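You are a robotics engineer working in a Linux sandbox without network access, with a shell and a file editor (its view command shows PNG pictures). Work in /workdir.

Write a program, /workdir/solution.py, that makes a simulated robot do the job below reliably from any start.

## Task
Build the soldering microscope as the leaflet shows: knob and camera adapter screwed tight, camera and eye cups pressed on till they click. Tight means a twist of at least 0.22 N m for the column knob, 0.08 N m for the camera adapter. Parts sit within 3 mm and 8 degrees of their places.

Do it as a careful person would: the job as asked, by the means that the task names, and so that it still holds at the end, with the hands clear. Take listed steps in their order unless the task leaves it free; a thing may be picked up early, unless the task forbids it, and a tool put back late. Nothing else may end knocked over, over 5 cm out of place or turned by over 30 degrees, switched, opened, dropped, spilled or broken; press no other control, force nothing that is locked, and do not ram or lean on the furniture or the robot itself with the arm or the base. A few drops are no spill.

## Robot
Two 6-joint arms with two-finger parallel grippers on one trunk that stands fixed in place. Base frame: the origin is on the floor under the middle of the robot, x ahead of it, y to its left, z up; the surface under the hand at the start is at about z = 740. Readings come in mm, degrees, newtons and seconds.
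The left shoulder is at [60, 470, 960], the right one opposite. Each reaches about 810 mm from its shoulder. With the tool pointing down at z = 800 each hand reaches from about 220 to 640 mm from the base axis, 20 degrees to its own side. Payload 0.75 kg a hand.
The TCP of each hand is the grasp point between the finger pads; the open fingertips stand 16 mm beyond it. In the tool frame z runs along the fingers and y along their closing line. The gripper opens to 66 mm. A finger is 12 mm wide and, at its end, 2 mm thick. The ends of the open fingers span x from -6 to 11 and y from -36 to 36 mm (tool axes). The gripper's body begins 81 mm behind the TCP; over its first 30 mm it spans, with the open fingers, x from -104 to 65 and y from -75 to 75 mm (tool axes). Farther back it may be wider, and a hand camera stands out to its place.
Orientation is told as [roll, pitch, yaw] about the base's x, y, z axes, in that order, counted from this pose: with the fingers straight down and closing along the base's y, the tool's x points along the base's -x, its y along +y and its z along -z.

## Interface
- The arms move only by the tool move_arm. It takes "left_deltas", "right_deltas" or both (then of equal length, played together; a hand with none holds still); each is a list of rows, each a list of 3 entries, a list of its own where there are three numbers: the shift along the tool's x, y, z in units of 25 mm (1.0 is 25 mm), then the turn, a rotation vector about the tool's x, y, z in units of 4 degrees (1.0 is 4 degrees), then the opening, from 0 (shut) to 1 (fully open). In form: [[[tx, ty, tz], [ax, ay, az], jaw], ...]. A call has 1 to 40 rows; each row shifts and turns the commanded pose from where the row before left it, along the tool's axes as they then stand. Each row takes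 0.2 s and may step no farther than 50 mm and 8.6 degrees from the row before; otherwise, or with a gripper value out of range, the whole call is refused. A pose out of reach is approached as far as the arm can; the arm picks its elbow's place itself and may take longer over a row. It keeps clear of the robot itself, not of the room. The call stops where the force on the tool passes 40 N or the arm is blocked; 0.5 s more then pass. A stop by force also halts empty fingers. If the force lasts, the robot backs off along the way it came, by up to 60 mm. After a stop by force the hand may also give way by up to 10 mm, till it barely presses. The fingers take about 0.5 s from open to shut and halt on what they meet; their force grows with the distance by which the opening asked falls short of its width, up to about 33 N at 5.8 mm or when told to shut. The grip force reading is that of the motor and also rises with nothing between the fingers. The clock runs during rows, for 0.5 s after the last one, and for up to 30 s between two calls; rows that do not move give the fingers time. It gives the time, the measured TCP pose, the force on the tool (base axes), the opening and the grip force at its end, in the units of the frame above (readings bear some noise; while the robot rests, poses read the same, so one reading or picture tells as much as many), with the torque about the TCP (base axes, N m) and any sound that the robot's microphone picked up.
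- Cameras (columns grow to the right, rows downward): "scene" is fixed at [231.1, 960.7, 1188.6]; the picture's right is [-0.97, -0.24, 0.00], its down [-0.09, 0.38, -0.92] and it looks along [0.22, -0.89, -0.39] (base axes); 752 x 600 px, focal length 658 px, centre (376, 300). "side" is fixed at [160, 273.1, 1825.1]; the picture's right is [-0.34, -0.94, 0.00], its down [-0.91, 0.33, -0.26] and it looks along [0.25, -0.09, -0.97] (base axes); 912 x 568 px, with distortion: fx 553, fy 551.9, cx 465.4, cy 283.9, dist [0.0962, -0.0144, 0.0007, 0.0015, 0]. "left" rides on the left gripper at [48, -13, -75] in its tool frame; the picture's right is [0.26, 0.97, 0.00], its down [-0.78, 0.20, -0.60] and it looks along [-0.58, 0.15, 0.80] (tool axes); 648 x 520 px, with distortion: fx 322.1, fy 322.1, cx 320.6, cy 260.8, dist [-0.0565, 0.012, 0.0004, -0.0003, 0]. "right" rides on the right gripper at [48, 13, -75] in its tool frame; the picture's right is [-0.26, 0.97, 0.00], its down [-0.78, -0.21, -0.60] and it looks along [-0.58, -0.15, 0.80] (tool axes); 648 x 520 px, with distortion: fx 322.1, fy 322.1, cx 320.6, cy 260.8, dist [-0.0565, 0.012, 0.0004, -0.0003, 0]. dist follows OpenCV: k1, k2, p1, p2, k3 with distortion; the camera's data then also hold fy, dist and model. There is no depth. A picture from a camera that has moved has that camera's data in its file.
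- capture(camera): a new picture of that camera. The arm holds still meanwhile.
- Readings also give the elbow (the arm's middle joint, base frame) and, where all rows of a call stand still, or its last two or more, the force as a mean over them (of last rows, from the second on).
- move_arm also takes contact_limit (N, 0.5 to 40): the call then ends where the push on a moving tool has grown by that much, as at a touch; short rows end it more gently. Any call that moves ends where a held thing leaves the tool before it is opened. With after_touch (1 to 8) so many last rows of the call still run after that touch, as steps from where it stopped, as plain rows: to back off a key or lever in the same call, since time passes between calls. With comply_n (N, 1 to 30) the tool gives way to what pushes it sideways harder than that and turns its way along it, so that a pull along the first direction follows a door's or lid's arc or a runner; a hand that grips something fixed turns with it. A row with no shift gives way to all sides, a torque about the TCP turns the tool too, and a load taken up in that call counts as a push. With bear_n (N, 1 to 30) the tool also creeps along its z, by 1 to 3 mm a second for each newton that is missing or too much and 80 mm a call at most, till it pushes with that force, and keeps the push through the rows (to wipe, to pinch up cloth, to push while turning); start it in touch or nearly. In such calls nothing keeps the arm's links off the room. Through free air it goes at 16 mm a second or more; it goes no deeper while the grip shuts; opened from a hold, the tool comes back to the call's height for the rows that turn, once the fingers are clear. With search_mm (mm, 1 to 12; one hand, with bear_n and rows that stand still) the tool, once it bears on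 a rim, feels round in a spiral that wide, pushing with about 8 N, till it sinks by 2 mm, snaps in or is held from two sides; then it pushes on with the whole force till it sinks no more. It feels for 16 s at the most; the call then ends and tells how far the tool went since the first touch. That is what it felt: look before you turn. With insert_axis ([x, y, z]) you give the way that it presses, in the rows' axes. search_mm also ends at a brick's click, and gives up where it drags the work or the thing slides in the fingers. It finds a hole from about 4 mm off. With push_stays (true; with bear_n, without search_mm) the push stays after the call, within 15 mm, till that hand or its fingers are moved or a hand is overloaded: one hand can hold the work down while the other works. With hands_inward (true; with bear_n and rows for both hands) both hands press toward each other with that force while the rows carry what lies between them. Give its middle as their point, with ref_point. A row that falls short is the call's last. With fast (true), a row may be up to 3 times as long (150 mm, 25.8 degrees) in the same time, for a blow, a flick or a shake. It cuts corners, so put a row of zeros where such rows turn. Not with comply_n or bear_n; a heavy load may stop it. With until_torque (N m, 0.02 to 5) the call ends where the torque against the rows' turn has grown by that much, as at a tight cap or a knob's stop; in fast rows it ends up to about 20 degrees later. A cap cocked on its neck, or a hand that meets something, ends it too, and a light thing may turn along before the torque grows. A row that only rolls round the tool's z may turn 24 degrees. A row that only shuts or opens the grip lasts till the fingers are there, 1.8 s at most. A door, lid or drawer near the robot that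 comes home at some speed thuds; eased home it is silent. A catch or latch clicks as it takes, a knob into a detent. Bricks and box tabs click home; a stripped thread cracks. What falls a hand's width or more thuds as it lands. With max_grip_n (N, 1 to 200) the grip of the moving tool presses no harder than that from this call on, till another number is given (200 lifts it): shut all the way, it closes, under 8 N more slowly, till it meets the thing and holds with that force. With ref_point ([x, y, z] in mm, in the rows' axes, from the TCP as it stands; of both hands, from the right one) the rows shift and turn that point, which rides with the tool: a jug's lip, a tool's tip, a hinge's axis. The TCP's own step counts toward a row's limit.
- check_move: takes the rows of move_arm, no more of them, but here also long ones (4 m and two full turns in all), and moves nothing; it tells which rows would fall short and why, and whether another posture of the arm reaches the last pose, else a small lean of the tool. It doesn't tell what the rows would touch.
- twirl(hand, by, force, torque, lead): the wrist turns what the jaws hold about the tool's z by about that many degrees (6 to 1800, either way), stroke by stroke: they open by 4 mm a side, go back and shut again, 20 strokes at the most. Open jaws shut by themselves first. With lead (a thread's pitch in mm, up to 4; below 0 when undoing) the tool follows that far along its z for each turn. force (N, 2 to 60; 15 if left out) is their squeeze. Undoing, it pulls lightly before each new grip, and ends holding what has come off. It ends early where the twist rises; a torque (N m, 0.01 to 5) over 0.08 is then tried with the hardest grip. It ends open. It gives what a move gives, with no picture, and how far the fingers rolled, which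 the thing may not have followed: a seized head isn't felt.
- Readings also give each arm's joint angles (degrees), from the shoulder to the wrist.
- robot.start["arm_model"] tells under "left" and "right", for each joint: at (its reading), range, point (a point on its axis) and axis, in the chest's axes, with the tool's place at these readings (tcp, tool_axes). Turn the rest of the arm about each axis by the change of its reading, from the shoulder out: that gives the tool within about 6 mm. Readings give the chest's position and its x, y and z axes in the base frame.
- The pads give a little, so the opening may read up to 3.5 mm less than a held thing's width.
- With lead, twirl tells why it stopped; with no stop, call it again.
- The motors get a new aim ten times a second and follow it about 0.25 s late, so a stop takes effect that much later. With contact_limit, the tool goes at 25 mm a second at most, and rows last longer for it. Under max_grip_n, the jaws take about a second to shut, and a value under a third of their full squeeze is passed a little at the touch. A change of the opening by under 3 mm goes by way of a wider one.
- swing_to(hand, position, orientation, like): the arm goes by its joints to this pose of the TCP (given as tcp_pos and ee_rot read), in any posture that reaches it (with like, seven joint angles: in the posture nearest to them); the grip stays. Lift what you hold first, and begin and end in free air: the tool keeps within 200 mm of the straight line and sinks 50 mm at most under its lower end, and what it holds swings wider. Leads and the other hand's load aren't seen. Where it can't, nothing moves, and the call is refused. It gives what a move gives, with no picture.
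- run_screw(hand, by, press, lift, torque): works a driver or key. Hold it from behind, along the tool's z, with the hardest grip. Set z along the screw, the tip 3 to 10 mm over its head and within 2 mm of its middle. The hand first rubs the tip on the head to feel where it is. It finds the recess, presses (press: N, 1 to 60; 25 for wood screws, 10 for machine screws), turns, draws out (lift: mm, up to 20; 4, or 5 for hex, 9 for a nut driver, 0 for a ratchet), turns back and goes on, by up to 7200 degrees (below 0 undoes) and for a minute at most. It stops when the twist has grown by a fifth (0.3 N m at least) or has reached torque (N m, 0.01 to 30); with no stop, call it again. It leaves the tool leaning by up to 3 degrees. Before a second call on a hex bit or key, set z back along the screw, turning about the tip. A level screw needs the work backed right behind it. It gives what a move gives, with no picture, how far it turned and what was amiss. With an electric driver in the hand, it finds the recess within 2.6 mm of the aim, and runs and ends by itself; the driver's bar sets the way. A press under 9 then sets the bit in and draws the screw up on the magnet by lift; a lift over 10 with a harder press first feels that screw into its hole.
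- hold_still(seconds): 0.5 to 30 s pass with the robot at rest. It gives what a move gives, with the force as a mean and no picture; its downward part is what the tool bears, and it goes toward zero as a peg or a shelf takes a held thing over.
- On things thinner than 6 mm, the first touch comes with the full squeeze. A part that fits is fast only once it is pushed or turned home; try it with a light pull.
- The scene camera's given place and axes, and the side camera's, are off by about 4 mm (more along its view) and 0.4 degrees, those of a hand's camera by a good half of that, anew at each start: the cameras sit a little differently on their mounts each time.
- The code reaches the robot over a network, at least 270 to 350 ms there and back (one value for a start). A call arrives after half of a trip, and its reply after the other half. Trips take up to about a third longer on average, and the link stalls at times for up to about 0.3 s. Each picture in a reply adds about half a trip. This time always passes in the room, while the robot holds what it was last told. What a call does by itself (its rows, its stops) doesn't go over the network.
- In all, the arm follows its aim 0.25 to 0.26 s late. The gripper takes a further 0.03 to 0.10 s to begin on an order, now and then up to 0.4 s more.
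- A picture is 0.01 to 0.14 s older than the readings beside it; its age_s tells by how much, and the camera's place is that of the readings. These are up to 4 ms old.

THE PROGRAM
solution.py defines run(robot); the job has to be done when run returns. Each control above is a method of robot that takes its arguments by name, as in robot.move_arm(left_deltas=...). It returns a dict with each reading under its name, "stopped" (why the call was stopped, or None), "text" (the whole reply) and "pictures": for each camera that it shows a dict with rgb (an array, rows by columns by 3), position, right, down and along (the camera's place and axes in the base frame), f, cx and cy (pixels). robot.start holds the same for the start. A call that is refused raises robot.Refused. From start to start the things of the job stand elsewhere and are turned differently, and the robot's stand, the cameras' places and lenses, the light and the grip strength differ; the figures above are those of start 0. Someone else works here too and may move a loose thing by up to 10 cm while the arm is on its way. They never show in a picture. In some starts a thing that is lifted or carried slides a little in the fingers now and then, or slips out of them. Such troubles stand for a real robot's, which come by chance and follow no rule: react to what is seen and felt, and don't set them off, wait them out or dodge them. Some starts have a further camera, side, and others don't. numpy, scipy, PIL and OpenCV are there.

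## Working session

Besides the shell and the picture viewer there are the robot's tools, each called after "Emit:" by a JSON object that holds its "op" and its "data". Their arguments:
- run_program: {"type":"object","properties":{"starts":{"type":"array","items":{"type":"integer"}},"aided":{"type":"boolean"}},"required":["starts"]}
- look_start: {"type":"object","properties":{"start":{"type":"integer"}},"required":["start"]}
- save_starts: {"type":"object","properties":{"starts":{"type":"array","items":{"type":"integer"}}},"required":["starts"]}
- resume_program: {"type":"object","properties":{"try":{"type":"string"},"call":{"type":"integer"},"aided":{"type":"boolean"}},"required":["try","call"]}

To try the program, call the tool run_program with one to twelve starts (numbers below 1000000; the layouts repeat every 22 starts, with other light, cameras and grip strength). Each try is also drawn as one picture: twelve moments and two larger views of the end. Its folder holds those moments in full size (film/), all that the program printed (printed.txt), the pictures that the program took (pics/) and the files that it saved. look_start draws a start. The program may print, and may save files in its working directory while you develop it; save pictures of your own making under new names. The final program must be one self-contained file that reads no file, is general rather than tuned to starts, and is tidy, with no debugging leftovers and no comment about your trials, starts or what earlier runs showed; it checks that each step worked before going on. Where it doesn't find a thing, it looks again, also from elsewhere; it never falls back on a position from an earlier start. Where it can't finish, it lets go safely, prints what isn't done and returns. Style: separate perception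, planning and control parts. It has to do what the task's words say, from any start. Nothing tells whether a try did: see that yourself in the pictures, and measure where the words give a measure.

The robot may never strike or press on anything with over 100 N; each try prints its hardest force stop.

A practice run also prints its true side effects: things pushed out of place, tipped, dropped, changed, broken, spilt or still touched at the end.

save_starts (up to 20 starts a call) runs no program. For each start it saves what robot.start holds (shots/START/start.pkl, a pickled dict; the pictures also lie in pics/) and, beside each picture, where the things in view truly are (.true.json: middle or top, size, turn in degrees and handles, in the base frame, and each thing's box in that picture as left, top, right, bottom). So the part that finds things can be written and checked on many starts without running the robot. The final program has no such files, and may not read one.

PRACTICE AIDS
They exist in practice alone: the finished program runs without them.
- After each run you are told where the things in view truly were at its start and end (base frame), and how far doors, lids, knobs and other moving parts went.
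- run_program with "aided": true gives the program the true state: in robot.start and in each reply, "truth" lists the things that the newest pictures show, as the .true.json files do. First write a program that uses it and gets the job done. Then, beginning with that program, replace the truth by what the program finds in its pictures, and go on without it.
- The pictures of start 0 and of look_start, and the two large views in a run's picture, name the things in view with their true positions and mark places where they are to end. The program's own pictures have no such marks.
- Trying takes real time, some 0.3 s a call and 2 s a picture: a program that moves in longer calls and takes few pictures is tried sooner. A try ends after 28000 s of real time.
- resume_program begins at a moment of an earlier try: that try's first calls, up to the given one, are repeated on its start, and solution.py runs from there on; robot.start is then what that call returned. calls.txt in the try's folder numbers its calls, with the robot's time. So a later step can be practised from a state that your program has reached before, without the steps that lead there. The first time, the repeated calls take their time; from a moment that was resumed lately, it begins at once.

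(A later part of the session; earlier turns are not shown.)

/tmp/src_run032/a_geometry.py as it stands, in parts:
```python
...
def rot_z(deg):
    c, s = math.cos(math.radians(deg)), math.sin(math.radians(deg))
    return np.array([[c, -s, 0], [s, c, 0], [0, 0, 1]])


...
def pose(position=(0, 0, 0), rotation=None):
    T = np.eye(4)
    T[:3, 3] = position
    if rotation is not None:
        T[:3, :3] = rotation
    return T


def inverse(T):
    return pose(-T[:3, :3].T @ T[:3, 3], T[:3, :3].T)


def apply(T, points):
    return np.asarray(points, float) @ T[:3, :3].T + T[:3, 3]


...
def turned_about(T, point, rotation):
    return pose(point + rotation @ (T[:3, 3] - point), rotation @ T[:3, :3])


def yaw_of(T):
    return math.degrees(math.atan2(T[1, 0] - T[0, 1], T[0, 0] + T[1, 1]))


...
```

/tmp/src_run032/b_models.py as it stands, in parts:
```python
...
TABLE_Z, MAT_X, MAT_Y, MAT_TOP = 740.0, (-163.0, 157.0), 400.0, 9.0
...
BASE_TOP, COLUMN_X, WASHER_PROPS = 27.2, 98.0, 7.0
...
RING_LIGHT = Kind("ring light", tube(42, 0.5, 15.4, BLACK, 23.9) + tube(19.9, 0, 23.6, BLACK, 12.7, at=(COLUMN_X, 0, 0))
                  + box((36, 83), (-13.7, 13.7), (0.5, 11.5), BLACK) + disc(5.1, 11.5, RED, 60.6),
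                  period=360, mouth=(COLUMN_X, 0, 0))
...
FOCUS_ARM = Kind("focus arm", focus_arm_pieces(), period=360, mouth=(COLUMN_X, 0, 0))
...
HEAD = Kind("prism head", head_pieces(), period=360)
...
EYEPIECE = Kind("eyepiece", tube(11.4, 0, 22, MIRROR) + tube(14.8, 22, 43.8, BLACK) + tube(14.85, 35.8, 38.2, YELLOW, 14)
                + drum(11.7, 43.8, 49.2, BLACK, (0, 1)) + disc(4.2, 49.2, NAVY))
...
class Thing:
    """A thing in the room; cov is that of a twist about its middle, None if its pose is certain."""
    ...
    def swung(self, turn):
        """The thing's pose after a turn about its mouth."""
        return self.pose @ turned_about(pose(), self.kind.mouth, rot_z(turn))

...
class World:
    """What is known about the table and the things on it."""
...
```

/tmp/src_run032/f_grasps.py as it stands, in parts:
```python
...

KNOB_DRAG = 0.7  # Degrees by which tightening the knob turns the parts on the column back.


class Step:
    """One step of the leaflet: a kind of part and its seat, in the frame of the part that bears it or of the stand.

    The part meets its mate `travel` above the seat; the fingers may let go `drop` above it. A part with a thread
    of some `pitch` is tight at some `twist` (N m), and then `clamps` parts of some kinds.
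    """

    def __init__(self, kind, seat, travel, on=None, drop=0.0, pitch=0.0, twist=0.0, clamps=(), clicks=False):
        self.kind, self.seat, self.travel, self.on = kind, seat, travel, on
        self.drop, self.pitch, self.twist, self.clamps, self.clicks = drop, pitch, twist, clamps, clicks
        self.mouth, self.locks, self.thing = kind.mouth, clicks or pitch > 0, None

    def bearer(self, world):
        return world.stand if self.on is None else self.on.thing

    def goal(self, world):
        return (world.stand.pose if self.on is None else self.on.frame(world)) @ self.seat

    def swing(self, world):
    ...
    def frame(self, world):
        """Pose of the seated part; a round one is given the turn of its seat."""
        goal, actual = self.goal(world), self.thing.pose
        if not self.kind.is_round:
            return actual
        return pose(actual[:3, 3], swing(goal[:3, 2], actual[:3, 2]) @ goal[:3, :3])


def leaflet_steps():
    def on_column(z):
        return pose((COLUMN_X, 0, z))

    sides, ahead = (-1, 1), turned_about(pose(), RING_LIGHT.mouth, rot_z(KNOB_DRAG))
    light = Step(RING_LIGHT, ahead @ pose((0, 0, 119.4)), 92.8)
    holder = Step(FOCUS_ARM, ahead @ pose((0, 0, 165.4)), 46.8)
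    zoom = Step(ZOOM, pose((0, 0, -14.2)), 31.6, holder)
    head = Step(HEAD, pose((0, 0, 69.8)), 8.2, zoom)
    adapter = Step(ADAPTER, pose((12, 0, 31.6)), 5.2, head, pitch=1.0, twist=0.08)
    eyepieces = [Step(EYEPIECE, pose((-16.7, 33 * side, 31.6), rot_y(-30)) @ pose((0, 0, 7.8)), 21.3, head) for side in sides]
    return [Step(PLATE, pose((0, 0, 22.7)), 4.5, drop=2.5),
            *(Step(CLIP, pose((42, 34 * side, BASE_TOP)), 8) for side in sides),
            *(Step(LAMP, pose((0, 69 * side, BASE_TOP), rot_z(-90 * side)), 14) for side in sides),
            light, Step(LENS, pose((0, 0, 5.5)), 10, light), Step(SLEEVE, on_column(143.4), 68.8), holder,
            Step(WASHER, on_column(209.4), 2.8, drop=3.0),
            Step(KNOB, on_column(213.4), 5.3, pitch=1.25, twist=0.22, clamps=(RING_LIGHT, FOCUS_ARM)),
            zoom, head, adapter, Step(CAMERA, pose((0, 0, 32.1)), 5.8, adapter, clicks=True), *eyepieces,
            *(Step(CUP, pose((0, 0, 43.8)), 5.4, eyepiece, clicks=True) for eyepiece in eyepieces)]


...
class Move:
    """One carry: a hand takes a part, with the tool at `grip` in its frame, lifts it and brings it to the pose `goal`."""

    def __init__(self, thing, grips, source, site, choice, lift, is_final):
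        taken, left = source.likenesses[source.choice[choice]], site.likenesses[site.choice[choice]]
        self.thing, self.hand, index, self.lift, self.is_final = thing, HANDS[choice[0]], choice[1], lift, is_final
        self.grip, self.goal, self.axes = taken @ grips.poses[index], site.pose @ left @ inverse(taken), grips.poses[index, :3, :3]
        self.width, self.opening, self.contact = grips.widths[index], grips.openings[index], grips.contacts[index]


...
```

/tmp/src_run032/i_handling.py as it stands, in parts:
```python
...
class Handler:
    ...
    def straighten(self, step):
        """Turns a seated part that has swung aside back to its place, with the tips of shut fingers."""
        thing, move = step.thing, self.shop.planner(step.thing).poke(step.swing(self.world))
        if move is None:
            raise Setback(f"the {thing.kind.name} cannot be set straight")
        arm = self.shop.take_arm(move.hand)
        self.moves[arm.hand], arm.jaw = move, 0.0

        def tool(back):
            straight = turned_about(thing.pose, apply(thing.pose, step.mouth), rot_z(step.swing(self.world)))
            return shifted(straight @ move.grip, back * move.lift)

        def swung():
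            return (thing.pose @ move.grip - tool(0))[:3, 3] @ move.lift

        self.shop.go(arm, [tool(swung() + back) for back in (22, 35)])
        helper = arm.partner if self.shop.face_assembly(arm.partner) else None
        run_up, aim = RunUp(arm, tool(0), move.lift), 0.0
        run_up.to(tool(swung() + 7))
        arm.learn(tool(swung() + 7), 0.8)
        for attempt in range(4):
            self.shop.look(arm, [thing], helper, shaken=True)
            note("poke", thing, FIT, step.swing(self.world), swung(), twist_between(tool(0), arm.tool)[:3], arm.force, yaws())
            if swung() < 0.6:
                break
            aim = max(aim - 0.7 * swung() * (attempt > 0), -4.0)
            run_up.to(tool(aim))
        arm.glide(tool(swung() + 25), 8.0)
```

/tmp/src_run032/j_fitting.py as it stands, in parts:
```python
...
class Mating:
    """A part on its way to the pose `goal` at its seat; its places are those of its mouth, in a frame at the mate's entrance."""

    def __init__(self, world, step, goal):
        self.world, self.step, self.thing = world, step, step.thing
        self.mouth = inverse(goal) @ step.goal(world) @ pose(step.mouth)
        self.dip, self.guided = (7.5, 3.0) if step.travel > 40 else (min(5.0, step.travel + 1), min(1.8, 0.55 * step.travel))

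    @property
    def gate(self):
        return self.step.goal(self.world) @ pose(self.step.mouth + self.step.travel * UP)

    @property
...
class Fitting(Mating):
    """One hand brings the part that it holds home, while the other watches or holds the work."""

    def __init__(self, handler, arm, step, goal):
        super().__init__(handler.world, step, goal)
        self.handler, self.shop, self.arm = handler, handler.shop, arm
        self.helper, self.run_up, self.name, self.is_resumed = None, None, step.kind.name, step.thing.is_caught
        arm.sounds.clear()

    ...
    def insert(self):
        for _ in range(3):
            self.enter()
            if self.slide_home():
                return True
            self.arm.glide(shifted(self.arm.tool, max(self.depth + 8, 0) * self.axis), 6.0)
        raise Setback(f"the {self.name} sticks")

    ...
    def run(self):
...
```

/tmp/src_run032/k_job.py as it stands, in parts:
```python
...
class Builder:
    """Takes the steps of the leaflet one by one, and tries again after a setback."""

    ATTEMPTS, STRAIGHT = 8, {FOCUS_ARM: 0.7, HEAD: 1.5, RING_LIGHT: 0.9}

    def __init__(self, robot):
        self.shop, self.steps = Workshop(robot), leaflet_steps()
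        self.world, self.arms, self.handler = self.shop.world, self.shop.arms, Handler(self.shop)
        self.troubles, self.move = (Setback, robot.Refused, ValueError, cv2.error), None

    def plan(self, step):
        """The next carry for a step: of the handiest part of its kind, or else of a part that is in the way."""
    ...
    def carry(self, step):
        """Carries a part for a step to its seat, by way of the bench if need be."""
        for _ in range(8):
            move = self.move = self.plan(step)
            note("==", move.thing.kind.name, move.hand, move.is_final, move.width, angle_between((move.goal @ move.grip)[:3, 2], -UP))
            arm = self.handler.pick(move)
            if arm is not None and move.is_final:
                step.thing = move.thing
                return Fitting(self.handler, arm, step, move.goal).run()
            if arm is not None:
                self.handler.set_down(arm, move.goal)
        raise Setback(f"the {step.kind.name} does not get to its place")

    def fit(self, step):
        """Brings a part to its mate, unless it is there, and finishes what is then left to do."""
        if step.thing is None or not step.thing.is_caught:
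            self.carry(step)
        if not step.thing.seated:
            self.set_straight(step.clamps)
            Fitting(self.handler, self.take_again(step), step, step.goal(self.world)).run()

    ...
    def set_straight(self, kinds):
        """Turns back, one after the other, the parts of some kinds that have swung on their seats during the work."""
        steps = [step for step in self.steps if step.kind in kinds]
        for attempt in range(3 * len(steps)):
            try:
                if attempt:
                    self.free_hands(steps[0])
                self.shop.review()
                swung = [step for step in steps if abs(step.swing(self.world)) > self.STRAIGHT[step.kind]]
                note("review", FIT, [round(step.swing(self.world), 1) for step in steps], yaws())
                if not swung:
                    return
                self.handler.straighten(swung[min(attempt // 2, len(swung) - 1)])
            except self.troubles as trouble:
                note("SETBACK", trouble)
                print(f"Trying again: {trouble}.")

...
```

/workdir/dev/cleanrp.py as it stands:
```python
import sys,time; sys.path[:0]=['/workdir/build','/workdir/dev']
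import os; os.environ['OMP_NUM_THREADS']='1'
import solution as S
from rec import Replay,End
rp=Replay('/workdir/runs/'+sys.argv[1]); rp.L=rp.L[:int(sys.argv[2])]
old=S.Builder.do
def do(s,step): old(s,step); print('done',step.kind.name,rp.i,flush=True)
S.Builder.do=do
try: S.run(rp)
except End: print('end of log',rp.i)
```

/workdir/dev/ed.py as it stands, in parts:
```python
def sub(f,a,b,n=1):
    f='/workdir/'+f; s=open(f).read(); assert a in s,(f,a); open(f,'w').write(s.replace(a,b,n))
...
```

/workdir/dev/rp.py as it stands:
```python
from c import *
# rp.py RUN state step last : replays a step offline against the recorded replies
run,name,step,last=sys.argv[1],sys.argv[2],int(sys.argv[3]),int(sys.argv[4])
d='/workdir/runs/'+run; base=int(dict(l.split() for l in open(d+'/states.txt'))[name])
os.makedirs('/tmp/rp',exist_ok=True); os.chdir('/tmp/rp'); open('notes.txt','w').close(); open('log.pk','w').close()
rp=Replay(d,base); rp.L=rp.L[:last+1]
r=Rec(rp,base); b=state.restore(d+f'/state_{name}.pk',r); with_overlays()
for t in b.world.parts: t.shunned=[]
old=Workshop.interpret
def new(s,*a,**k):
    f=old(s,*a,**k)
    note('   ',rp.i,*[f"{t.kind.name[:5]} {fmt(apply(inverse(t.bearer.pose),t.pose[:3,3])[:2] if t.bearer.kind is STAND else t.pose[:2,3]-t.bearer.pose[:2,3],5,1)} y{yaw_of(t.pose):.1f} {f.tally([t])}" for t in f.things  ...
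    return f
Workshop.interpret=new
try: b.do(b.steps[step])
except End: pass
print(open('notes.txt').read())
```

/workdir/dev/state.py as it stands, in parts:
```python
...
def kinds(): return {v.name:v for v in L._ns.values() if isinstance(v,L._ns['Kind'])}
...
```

View /tmp/e.png

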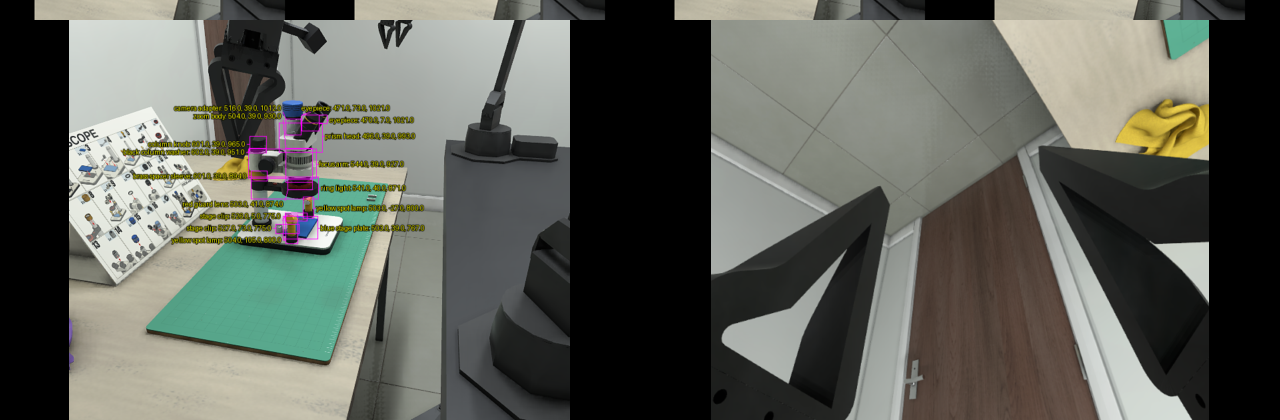

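```bash
cd /workdir && sed -n 725,816p runs/032_start131/calls.txt | awk '{printf "%s:%s:%s ", $1,$2,substr($4,1,1)}'; echo; echo; sed -n 720,778p runs/032_start111/calls.txt | awk '{printf "%s:%s:%s ", $1,$2,substr($4,1,1)}'; sed -n 60,125p src/b_models.py
```

```text
725:2062.8:c 726:2067.9:m 727:2068.3:c 728:2068.7:c 729:2073.8:m 730:2074.2:c 731:2074.6:c 732:2083.1:m 733:2086.7:m 734:2087.0:c 735:2091.2:m 736:2094.8:m 737:2096.8:m 738:2099.5:m 739:2102.8:m 740:2107.4:m 741:2110.7:m 742:2115.8:m 743:2119.0:m 744:2124.5:m 745:2127.8:m 746:2133.2:m 747:2136.6:m 748:2141.3:m 749:2144.6:m 750:2149.2:m 751:2152.4:m 752:2157.9:m 753:2161.1:m 754:2166.6:m 755:2169.8:m 756:2175.7:m 757:2178.9:m 758:2183.9:m 759:2187.2:m 760:2193.0:m 761:2196.2:m 762:2201.3:m 763:2204.5:m 764:2210.0:m 765:2213.0:m 766:2217.6:m 767:2221.1:m 768:2226.9:m 769:2230.1:m 770:2234.7:m 771:2238.0:m 772:2243.0:m 773:2246.2:m 774:2251.7:m 775:2254.9:m 776:2260.4:m 777:2263.6:m 778:2268.7:m 779:2271.9:m 780:2277.3:m 781:2280.6:m 782:2286.4:m 783:2289.6:m 784:2294.2:m 785:2297.4:m 786:2302.5:m 787:2305.7:m 788:2311.7:m 789:2314.9:m 790:2320.0:m 791:2323.2:m 792:2329.7:m 793:2332.7:m 794:2337.3:m 795:2340.6:m 796:2346.4:m 797:2349.7:m 798:2355.5:m 799:2358.8:m 800:2362.4:m 801:2366.0:m 802:2368.0:m 803:2370.4:m 804:2372.8:m 805:2375.8:m 806:2379.4:m 807:2381.2:m 808:2383.9:m 809:2386.6:m 810:2388.4:m 811:2390.2:m 812:2392.8:m 813:2393.1:c 814:2397.2:m 815:2397.5:c 816:2406.4:m 

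720:2073.5:c 721:2084.1:m 722:2086.0:m 723:2089.7:m 724:2090.1:c 725:2094.9:m 726:2096.9:m 727:2101.2:m 728:2106.3:m 729:2112.1:m 730:2117.2:m 731:2122.5:m 732:2127.2:m 733:2133.0:m 734:2137.7:m 735:2142.6:m 736:2147.4:m 737:2152.8:m 738:2157.6:m 739:2163.3:m 740:2168.1:m 741:2173.8:m 742:2177.9:m 743:2182.8:m 744:2187.5:m 745:2192.5:m 746:2197.6:m 747:2202.5:m 748:2207.7:m 749:2213.4:m 750:2217.9:m 751:2222.8:m 752:2227.9:m 753:2232.9:m 754:2238.0:m 755:2243.3:m 756:2248.0:m 757:2254.0:m 758:2258.8:m 759:2262.8:m 760:2266.7:m 761:2270.4:m 762:2273.9:m 763:2277.4:m 764:2281.1:m 765:2284.8:m 766:2286.8:m 767:2290.3:m 768:2294.0:m 769:2297.7:m 770:2299.7:m 771:2302.4:m 772:2305.1:m 773:2307.0:m 774:2308.7:m 775:2311.4:m 776:2311.9:c 777:2319.1:m 778:2325.1:m                     downs.append(down)
        return [np.eye(3)] + [swing(down, -UP) for down in downs[1:]]


def stand_pieces():
    outline, column = (BASE_X, (-BASE_Y, BASE_Y)), (COLUMN_X, 0, 0)
    pieces = slab(*outline, (MAT_TOP, 23), 17.6, BLACK) + slab(*outline, (23, BASE_TOP), 17.6, WHITE)
    pieces += box((-28.5, 28.5), (-50.5, 50.5), (BASE_TOP - 0.1, BASE_TOP + 0.02), BLACK)
    for side in (1, -1):
        pieces += tube(4, BASE_TOP, BASE_TOP + 14, MIRROR, at=(0, 69 * side, 0))
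        pieces += tube(2.5, BASE_TOP, BASE_TOP + 8, MIRROR, at=(42, 34 * side, 0))
    pieces += tube(24, BASE_TOP, 33.7, BLACK, at=column) + tube(17, 33.7, 119.4, MIRROR, at=column)
    return pieces + tube(12, 119.4, 212, MIRROR, at=column) + tube(4, 212, 218.8, MIRROR, at=column)


def focus_arm_pieces():
    pieces = tube(36.9, 0.3, 17.2, WHITE, 25.3) + tube(20.9, 0, 43.4, WHITE, 12.7, at=(COLUMN_X, 0, 0))
    pieces += box((44.6, 80.7), (-18.6, 18.6), (1.6, 38.4), WHITE) + box((28, 50), (-15.9, 15.9), (1.4, 16.7), WHITE)
    for roll in (90, -90):
        pieces += drum(17.8, 27.3, 43.9, BLACK, (0, 1.2), at=(63.1, 0, 20.7), turn=rot_x(roll))
    return pieces


def head_pieces():
    pieces = slab((-29, 29), (-51.9, 51.9), (8.7, 31.6), 10.2, WHITE) + tube(24.7, 0, 8.7, BLACK, 20.6)
    pieces += tube(11.2, 31.6, 36.8, MIRROR, at=(12, 0, 0)) + disc(7.9, 36.8, GLASS, 12)
    for side in (1, -1):
        pieces += tube(14.9, -8, 29.1, BLACK, 11.9, at=(-16.7, 33 * side, 31.6), turn=rot_y(-30))
    return pieces


MAT = Kind("mat", slab(MAT_X, (-MAT_Y, MAT_Y), (0, MAT_TOP), 8, BROWN, GREEN), period=360)
STAND = Kind("stand", stand_pieces(), period=360)
MAT_WITH_STAND = Kind("mat with stand", slab(MAT_X, (-MAT_Y, MAT_Y), (0, MAT_TOP), 8, BROWN, GREEN) + stand_pieces())
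LEAFLET = Kind("leaflet", box((0, 4), (-212, 212), (0, 305), WHITE, turn=rot_y(30))
               + box((0, 180), (-212, 212), (-4, -1), WHITE), period=360)
PLATE = Kind("stage plate", box((-28, 28), (-50, 50), (0, 9), BLUE), period=180, reversible=True)
CLIP = Kind("stage clip", tube(7, 0, 10, MIRROR, 3) + tube(7.9, 9.7, 15.3, MIRROR, top=GREY) + tube(6.9, 14, 16.3, MIRROR)
            + box((-46.1, -4), (-4.4, 4.4), (5.6, 6.4), MIRROR), period=360)
LAMP_HEAD = {"at": (3.2, 0, 50.4), "turn": rot_y(118.4)}
LAMP = Kind("spot lamp", tube(12.8, 0, 15.6, BLACK, 4.6) + tube(8.9, 15.6, 43.6, YELLOW)
            + drum(9.9, -15.6, 14.8, YELLOW, (2, 1), **LAMP_HEAD) + tube(8.5, 14.8, 14.85, MIRROR, **LAMP_HEAD), period=360)
RING_LIGHT = Kind("ring light", tube(42, 0.5, 15.4, BLACK, 23.9) + tube(19.9, 0, 23.6, BLACK, 12.7, at=(COLUMN_X, 0, 0))
                  + box((36, 83), (-13.7, 13.7), (0.5, 11.5), BLACK) + disc(5.1, 11.5, RED, 60.6),
                  period=360, mouth=(COLUMN_X, 0, 0))
LENS = Kind("guard lens", tube(22.7, 0, 10.1, BLACK) + tube(27.9, 10.1, 18.7, RED) + disc(20.9, 18.8, GLASS)
            + disc(9.3, 18.85, NAVY))
SLEEVE = Kind("spacer sleeve", tube(17.9, 0, 21.5, BRASS, 13), reversible=True)
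FOCUS_ARM = Kind("focus arm", focus_arm_pieces(), period=360, mouth=(COLUMN_X, 0, 0))
WASHER = Kind("column washer", tube(18.8, 0, 3.5, BLACK, 13.1), reversible=True)
KNOB = Kind("column knob", tube(17.7, 0, 10.1, BLACK) + drum(19.8, 10.1, 23.9, BLACK, (0, 1.9)))
ZOOM = Kind("zoom body", tube(24.4, 0, 32.3, BLACK) + tube(28.9, 32.3, 69.8, WHITE) + drum(19.8, 69.8, 78, MIRROR, (0, 1.2))
            + disc(14.8, 78, GLASS) + disc(6.7, 78.05, NAVY))
HEAD = Kind("prism head", head_pieces(), period=360)
ADAPTER = Kind("camera adapter", tube(15.5, 0, 6, MIRROR, 12) + drum(15.6, 6, 32.1, MIRROR, (0, 0.7)) + disc(12, 5.9, GLASS)
               + tube(11.5, 32.1, 37.9, BLACK) + disc(3.6, 37.9, NAVY))
CAMERA = Kind("camera", tube(16.9, 0, 7.5, BLACK, 12.2) + disc(12.2, 6.9, BLACK) + drum(22, 7, 33, BLUE, (1.5, 1.2))
              + sum((tube(22.04, z - 0.6, z + 0.6, BLACK, 21) for z in (20.2, 24.2, 28.2)), []))
EYEPIECE = Kind("eyepiece", tube(11.4, 0, 22, MIRROR) + tube(14.8, 22, 43.8, BLACK) + tube(14.85, 35.8, 38.2, YELLOW, 14)
                + drum(11.7, 43.8, 49.2, BLACK, (0, 1)) + disc(4.2, 49.2, NAVY))
CUP = Kind("eye cup", tube(17, 0, 12.9, BLACK, 12.2), reversible=True)
KIT = (PLATE, CLIP, CLIP, LAMP, LAMP, RING_LIGHT, LENS, SLEEVE, FOCUS_ARM, WASHER, KNOB, ZOOM, HEAD, ADAPTER,
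       CAMERA, EYEPIECE, EYEPIECE, CUP, CUP)
SWINGING = (FOCUS_ARM, HEAD, RING_LIGHT)
TABLE = Solid.of(box((190, 1300), (-1200, 1200), (TABLE_Z - 40, TABLE_Z), WOOD))
TRUNK = Solid.of(box((-300, 195), (-610, 610), (760, 836), BLACK) + tube(60, 836, 990, BLACK, at=(60, 470, 0))
```

```bash
cd /workdir && python3 - <<'E'
import sys; sys.path.insert(0,'dev')
from ed import sub,cut
f='src/f_grasps.py'
sub(f,'''KNOB_DRAG = 0.7  # Degrees by which tightening the knob turns the parts on the column back.
''','''SCREWING_DRAG = {RING_LIGHT: 0.6, FOCUS_ARM: 0.15}  # Degrees by which the later screwing turns these parts back.
''')
sub(f,'''    of some `pitch` is tight at some `twist` (N m), and then `clamps` parts of some kinds.
    """

    def __init__(self, kind, seat, travel, on=None, drop=0.0, pitch=0.0, twist=0.0, clamps=(), clicks=False):
        self.kind, self.seat, self.travel, self.on = kind, seat, travel, on
''','''    of some `pitch` is tight at some `twist` (N m), and then `clamps` parts of some kinds. A part that `faces`
    a point of the stand's frame is turned a little toward it, which makes up for a swing of what bears it.
    """

    def __init__(self, kind, seat, travel, on=None, drop=0.0, pitch=0.0, twist=0.0, clamps=(), clicks=False, faces=None):
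        self.kind, self.seat, self.travel, self.on, self.faces = kind, seat, travel, on, faces
''')
sub(f,'''        return (world.stand.pose if self.on is None else self.on.frame(world)) @ self.seat
''','''        goal = (world.stand.pose if self.on is None else self.on.frame(world)) @ self.seat
        if self.faces is None:
            return goal
        x, y, _ = apply(inverse(goal) @ world.stand.pose, self.faces)
        return goal @ pose(rotation=rot_z(np.clip(math.degrees(math.atan2(-y, -x)), -4, 4)))
''')
sub(f,'''    sides, ahead = (-1, 1), turned_about(pose(), RING_LIGHT.mouth, rot_z(KNOB_DRAG))
    light = Step(RING_LIGHT, ahead @ pose((0, 0, 119.4)), 92.8)
    holder = Step(FOCUS_ARM, ahead @ pose((0, 0, 165.4)), 46.8)
''','''    def swinging(kind, z, travel):
        return Step(kind, on_column(z) @ pose(rotation=rot_z(SCREWING_DRAG[kind])) @ pose(-kind.mouth), travel)

    sides, light, holder = (-1, 1), swinging(RING_LIGHT, 119.4, 92.8), swinging(FOCUS_ARM, 165.4, 46.8)
''')
sub(f,"head = Step(HEAD, pose((0, 0, 69.8)), 8.2, zoom)","head = Step(HEAD, pose((0, 0, 69.8)), 8.2, zoom, faces=(-COLUMN_X, 0, 221))")
sub(f,'''    """One carry: a hand takes a part, with the tool at `grip` in its frame, lifts it and brings it to the pose `goal`."""
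''','''    """One carry: a hand takes a part, with the tool at `grip` in its frame, lifts it and brings it to the pose `goal`.

    That is the pose of a site, turned by a `likeness` of the part.
    """
''')
sub(f,'''        self.grip, self.goal, self.axes = taken @ grips.poses[index], site.pose @ left @ inverse(taken), grips.poses[index, :3, :3]
''','''        self.grip, self.likeness, self.axes = taken @ grips.poses[index], left @ inverse(taken), grips.poses[index, :3, :3]
        self.goal = site.pose @ self.likeness
''')
f='src/j_fitting.py'
sub(f,'''    """A part on its way to the pose `goal` at its seat; its places are those of its mouth, in a frame at the mate's entrance."""

    def __init__(self, world, step, goal):
''','''    """A part on its way to its seat, turned by a `likeness`; its places are those of its mouth, in a frame at the mate's entrance."""

    def __init__(self, world, step, likeness):
''')
sub(f,"inverse(goal) @ step.goal(world) @ pose(step.mouth)","inverse(likeness) @ pose(step.mouth)")
sub(f,'''    def __init__(self, handler, arm, step, goal):
        super().__init__(handler.world, step, goal)''','''    def __init__(self, handler, arm, step, likeness):
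        super().__init__(handler.world, step, likeness)''')
f='src/k_job.py'
sub(f,"Fitting(self.handler, arm, step, move.goal)","Fitting(self.handler, arm, step, move.likeness)")
sub(f,"step, step.goal(self.world)).run()","step, pose()).run()")
sub(f,"{FOCUS_ARM: 0.7, HEAD: 1.5, RING_LIGHT: 0.9}","{FOCUS_ARM: 0.55, HEAD: 1.15, RING_LIGHT: 1.0}")
sub(f,"range(3 * len(steps))","range(4 * len(steps))")
sub('src/i_handling.py',"if swung() < 0.6:","if swung() < 0.5:")
E
python3 dev/build.py; cd dev; python3 - <<'E'
from c import *
w=World(); w.mat.pose=w.stand.pose=pose((500,40,TABLE_Z),rot_z(3))
S=leaflet_steps(); used=[]
for e in (0,1.0,-1.5,5):
    for st in S:
        st.thing=Thing(st.kind); st.thing.pose=st.goal(w)
        if st.kind is FOCUS_ARM: st.thing.pose=st.thing.swung(e-0.15)
    print(e,[(st.kind.name[:5],(inverse(w.stand.pose)@st.thing.pose)[:3,3].round(1).tolist(),round(yaw_of(inverse(w.stand.pose)@st.thing.pose),1)) for st in S if st.kind in (RING_LIGHT,FOCUS_ARM,HEAD,EYEPIECE)])
E
grep -n "def pose" -A8 ../src/a_geometry.py; grep -n "self.mouth" ../src/b_models.py; cd ..; timeout 500 python3 dev/sim.py 3 -v | tail -30 | cut -c1-200
```

```text
dropped: if best > least_support:
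3209 lines; longest 147
0 [('ring ', [0.0, -1.0, 119.4], 0.6), ('focus', [0.0, 0.0, 165.4], -0.0), ('prism', [0.0, 0.0, 221.0], -0.0), ('eyepi', [-20.6, -33.0, 259.4], -0.0), ('eyepi', [-20.6, 33.0, 259.4], -0.0)]
1.0 [('ring ', [0.0, -1.0, 119.4], 0.6), ('focus', [0.0, -1.7, 165.4], 1.0), ('prism', [0.0, -1.7, 221.0], -1.0), ('eyepi', [-21.2, -34.3, 259.4], -1.0), ('eyepi', [-20.0, 31.6, 259.4], -1.0)]
-1.5 [('ring ', [0.0, -1.0, 119.4], 0.6), ('focus', [0.0, 2.6, 165.4], -1.5), ('prism', [0.0, 2.6, 221.0], 1.5), ('eyepi', [-19.7, -31.0, 259.4], 1.5), ('eyepi', [-21.4, 35.0, 259.4], 1.5)]
5 [('ring ', [0.0, -1.0, 119.4], 0.6), ('focus', [0.4, -8.5, 165.4], 5.0), ('prism', [0.4, -8.5, 221.0], 1.0), ('eyepi', [-19.6, -41.9, 259.4], 1.0), ('eyepi', [-20.8, 24.1, 259.4], 1.0)]
66:def pose(position=(0, 0, 0), rotation=None):
67-    T = np.eye(4)
68-    T[:3, 3] = position
69-    if rotation is not None:
70-        T[:3, :3] = rotation
71-    return T
72-
73-
74-def inverse(T):
31:        self.mouth, self.skin = np.array(mouth, float), self.solid.skin(5.0)
   == focus arm right True 37.4 56.99999999615112
   == column washer right True 37.4 49.999999997000984
   == column knob right True 39.6 50.00000000819345
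   range 5 -70 0.0 1.5072850979422583
   range 5 -70 0.0 5.2999999999999545
   SETBACK the column knob is not fast
Trying again: the column knob is not fast.
   range 5 -70 0.0 5.2999999999999545
   SETBACK the column knob is not fast
Trying again: the column knob is not fast.
FAILED the column knob could not be fitted
   == zoom body right True 57.8 49.999999994206355
   == prism head right True 29.6 23.898800899402772
   == camera adapter right True 31.3 40.00000000819345
   steady 29.6
   range 25 -25 0.0 1.5084538851629077
   SETBACK the camera adapter is not fast
Trying again: the camera adapter is not fast.
   steady 29.6
   range 10 -45 0.0 5.199999999999932
   SETBACK the camera adapter is not fast
Trying again: the camera adapter is not fast.
FAILED the camera adapter could not be fitted
   == camera right True 40.00000000299901
   == eyepiece right True 29.7 56.174155027919106
   == eyepiece right True 29.7 67.3513708406456
   == eye cup right True 35.44182019041545
   == eye cup right True 48.4392374278412
The microscope is built.
moves 917 rows 13786 cpu 109
```

```bash
cd /workdir && diff /tmp/solution_032.py build/solution.py; cp build/solution.py solution.py; cp solution.py /tmp/solution_033.py; rm -rf /tmp/src_run033; cp -r src /tmp/src_run033; timeout 400 python3 dev/cleanrp.py 031_start59 330 | tail -5
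```

```text
1788c1788
< KNOB_DRAG = 0.7  # Degrees by which tightening the knob turns the parts on the column back.
---
> SCREWING_DRAG = {RING_LIGHT: 0.6, FOCUS_ARM: 0.15}  # Degrees by which the later screwing turns these parts back.
1795c1795,1796
<     of some `pitch` is tight at some `twist` (N m), and then `clamps` parts of some kinds.
---
>     of some `pitch` is tight at some `twist` (N m), and then `clamps` parts of some kinds. A part that `faces`
>     a point of the stand's frame is turned a little toward it, which makes up for a swing of what bears it.
1798,1799c1799,1800
<     def __init__(self, kind, seat, travel, on=None, drop=0.0, pitch=0.0, twist=0.0, clamps=(), clicks=False):
<         self.kind, self.seat, self.travel, self.on = kind, seat, travel, on
---
>     def __init__(self, kind, seat, travel, on=None, drop=0.0, pitch=0.0, twist=0.0, clamps=(), clicks=False, faces=None):
>         self.kind, self.seat, self.travel, self.on, self.faces = kind, seat, travel, on, faces
1807c1808,1812
<         return (world.stand.pose if self.on is None else self.on.frame(world)) @ self.seat
---
>         goal = (world.stand.pose if self.on is None else self.on.frame(world)) @ self.seat
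>         if self.faces is None:
>             return goal
>         x, y, _ = apply(inverse(goal) @ world.stand.pose, self.faces)
>         return goal @ pose(rotation=rot_z(np.clip(math.degrees(math.atan2(-y, -x)), -4, 4)))
1833,1835c1838,1841
<     sides, ahead = (-1, 1), turned_about(pose(), RING_LIGHT.mouth, rot_z(KNOB_DRAG))
<     light = Step(RING_LIGHT, ahead @ pose((0, 0, 119.4)), 92.8)
<     holder = Step(FOCUS_ARM, ahead @ pose((0, 0, 165.4)), 46.8)
---
>     def swinging(kind, z, travel):
>         return Step(kind, on_column(z) @ pose(rotation=rot_z(SCREWING_DRAG[kind])) @ pose(-kind.mouth), travel)
> 
>     sides, light, holder = (-1, 1), swinging(RING_LIGHT, 119.4, 92.8), swinging(FOCUS_ARM, 165.4, 46.8)
1837c1843
<     head = Step(HEAD, pose((0, 0, 69.8)), 8.2, zoom)
---
>     head = Step(HEAD, pose((0, 0, 69.8)), 8.2, zoom, faces=(-COLUMN_X, 0, 221))
2004c2010,2013
<     """One carry: a hand takes a part, with the tool at `grip` in its frame, lifts it and brings it to the pose `goal`."""
---
>     """One carry: a hand takes a part, with the tool at `grip` in its frame, lifts it and brings it to the pose `goal`.
> 
>     That is the pose of a site, turned by a `likeness` of the part.
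>     """
2009c2018,2019
<         self.grip, self.goal, self.axes = taken @ grips.poses[index], site.pose @ left @ inverse(taken), grips.poses[index, :3, :3]
---
>         self.grip, self.likeness, self.axes = taken @ grips.poses[index], left @ inverse(taken), grips.poses[index, :3, :3]
>         self.goal = site.pose @ self.likeness
2737c2747
<             if swung() < 0.6:
---
>             if swung() < 0.5:
2750c2760
<     """A part on its way to the pose `goal` at its seat; its places are those of its mouth, in a frame at the mate's entrance."""
---
>     """A part on its way to its seat, turned by a `likeness`; its places are those of its mouth, in a frame at the mate's entrance."""
2752c2762
<     def __init__(self, world, step, goal):
---
>     def __init__(self, world, step, likeness):
2754c2764
<         self.mouth = inverse(goal) @ step.goal(world) @ pose(step.mouth)
---
>         self.mouth = inverse(likeness) @ pose(step.mouth)
2863,2864c2873,2874
<     def __init__(self, handler, arm, step, goal):
<         super().__init__(handler.world, step, goal)
---
>     def __init__(self, handler, arm, step, likeness):
>         super().__init__(handler.world, step, likeness)
3066c3076
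<     ATTEMPTS, STRAIGHT = 8, {FOCUS_ARM: 0.7, HEAD: 1.5, RING_LIGHT: 0.9}
---
>     ATTEMPTS, STRAIGHT = 8, {FOCUS_ARM: 0.55, HEAD: 1.15, RING_LIGHT: 1.0}
3108c3118
<                 return Fitting(self.handler, arm, step, move.goal).run()
---
>                 return Fitting(self.handler, arm, step, move.likeness).run()
3119c3129
<             Fitting(self.handler, self.take_again(step), step, step.goal(self.world)).run()
---
>             Fitting(self.handler, self.take_again(step), step, pose()).run()
3162c3172
<         for attempt in range(3 * len(steps)):
---
>         for attempt in range(4 * len(steps)):
done guard lens 284
Trying again: the fingers do not get round the spacer sleeve.
Trying again: the spacer sleeve is not where it was.
Giving up: 'right'.
Not fitted: spacer sleeve, focus arm, column washer, column knob, zoom body, prism head, camera adapter, camera, eyepiece, eyepiece, eye cup, eye cup.
```

```bash
cd /workdir && cat dev/cleanrp.py
```

```text
import sys,time; sys.path[:0]=['/workdir/build','/workdir/dev']
import os; os.environ['OMP_NUM_THREADS']='1'
import solution as S
from rec import Replay,End
rp=Replay('/workdir/runs/'+sys.argv[1]); rp.L=rp.L[:int(sys.argv[2])]
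old=S.Builder.do
def do(s,step): old(s,step); print('done',step.kind.name,rp.i,flush=True)
S.Builder.do=do
try: S.run(rp)
except End: print('end of log',rp.i)
```

```bash
cd /workdir && mkdir -p /tmp/old /tmp/new && cp /tmp/solution_032.py /tmp/old/solution.py && cp build/solution.py /tmp/new/solution.py && for v in old new; do sed "s#'/workdir/build'#'/tmp/$v'#; s#^try: S.run#om=S.Builder.plan\ndef plan(s,step):\n    m=om(s,step); print(' plan',m.thing.kind.name,m.hand,m.is_final,m.grip[:3,2].round(2),rp.i,flush=True); return m\nS.Builder.plan=plan\ntry: S.run#" dev/cleanrp.py > /tmp/$v/rp.py; (timeout 450 python3 /tmp/$v/rp.py 031_start59 330 > /tmp/$v/out.txt 2>&1 &); done; sleep 100; while pgrep -f "rp.py 031" >/dev/null; do sleep 5; done; tail -n 12 /tmp/old/out.txt /tmp/new/out.txt
```

```text
==> /tmp/old/out.txt <==
done stage clip 150
 plan spot lamp right True [ 0.5   0.   -0.87] 150
done spot lamp 180
 plan spot lamp left True [ 0.64  0.   -0.77] 180
done spot lamp 214
 plan ring light left True [ 0.38 -0.66 -0.64] 214
done ring light 250
 plan guard lens right True [ 0.08  0.64 -0.77] 250
done guard lens 284
 plan spacer sleeve right False [ 0.03 -0.17 -0.98] 284
 plan spacer sleeve left True [ 0.73 -0.24 -0.64] 301
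end of log 329

==> /tmp/new/out.txt <==
 plan spot lamp left True [ 0.64  0.   -0.77] 180
done spot lamp 214
 plan ring light left True [ 0.38 -0.66 -0.64] 214
done ring light 250
 plan guard lens right True [ 0.08  0.64 -0.77] 250
done guard lens 284
 plan spacer sleeve right True [ 0.38 -0.78 -0.5 ] 284
Trying again: the fingers do not get round the spacer sleeve.
 plan spacer sleeve right False [-0.14  0.1  -0.98] 293
Trying again: the spacer sleeve is not where it was.
Giving up: 'right'.
Not fitted: spacer sleeve, focus arm, column washer, column knob, zoom body, prism head, camera adapter, camera, eyepiece, eyepiece, eye cup, eye cup.
```

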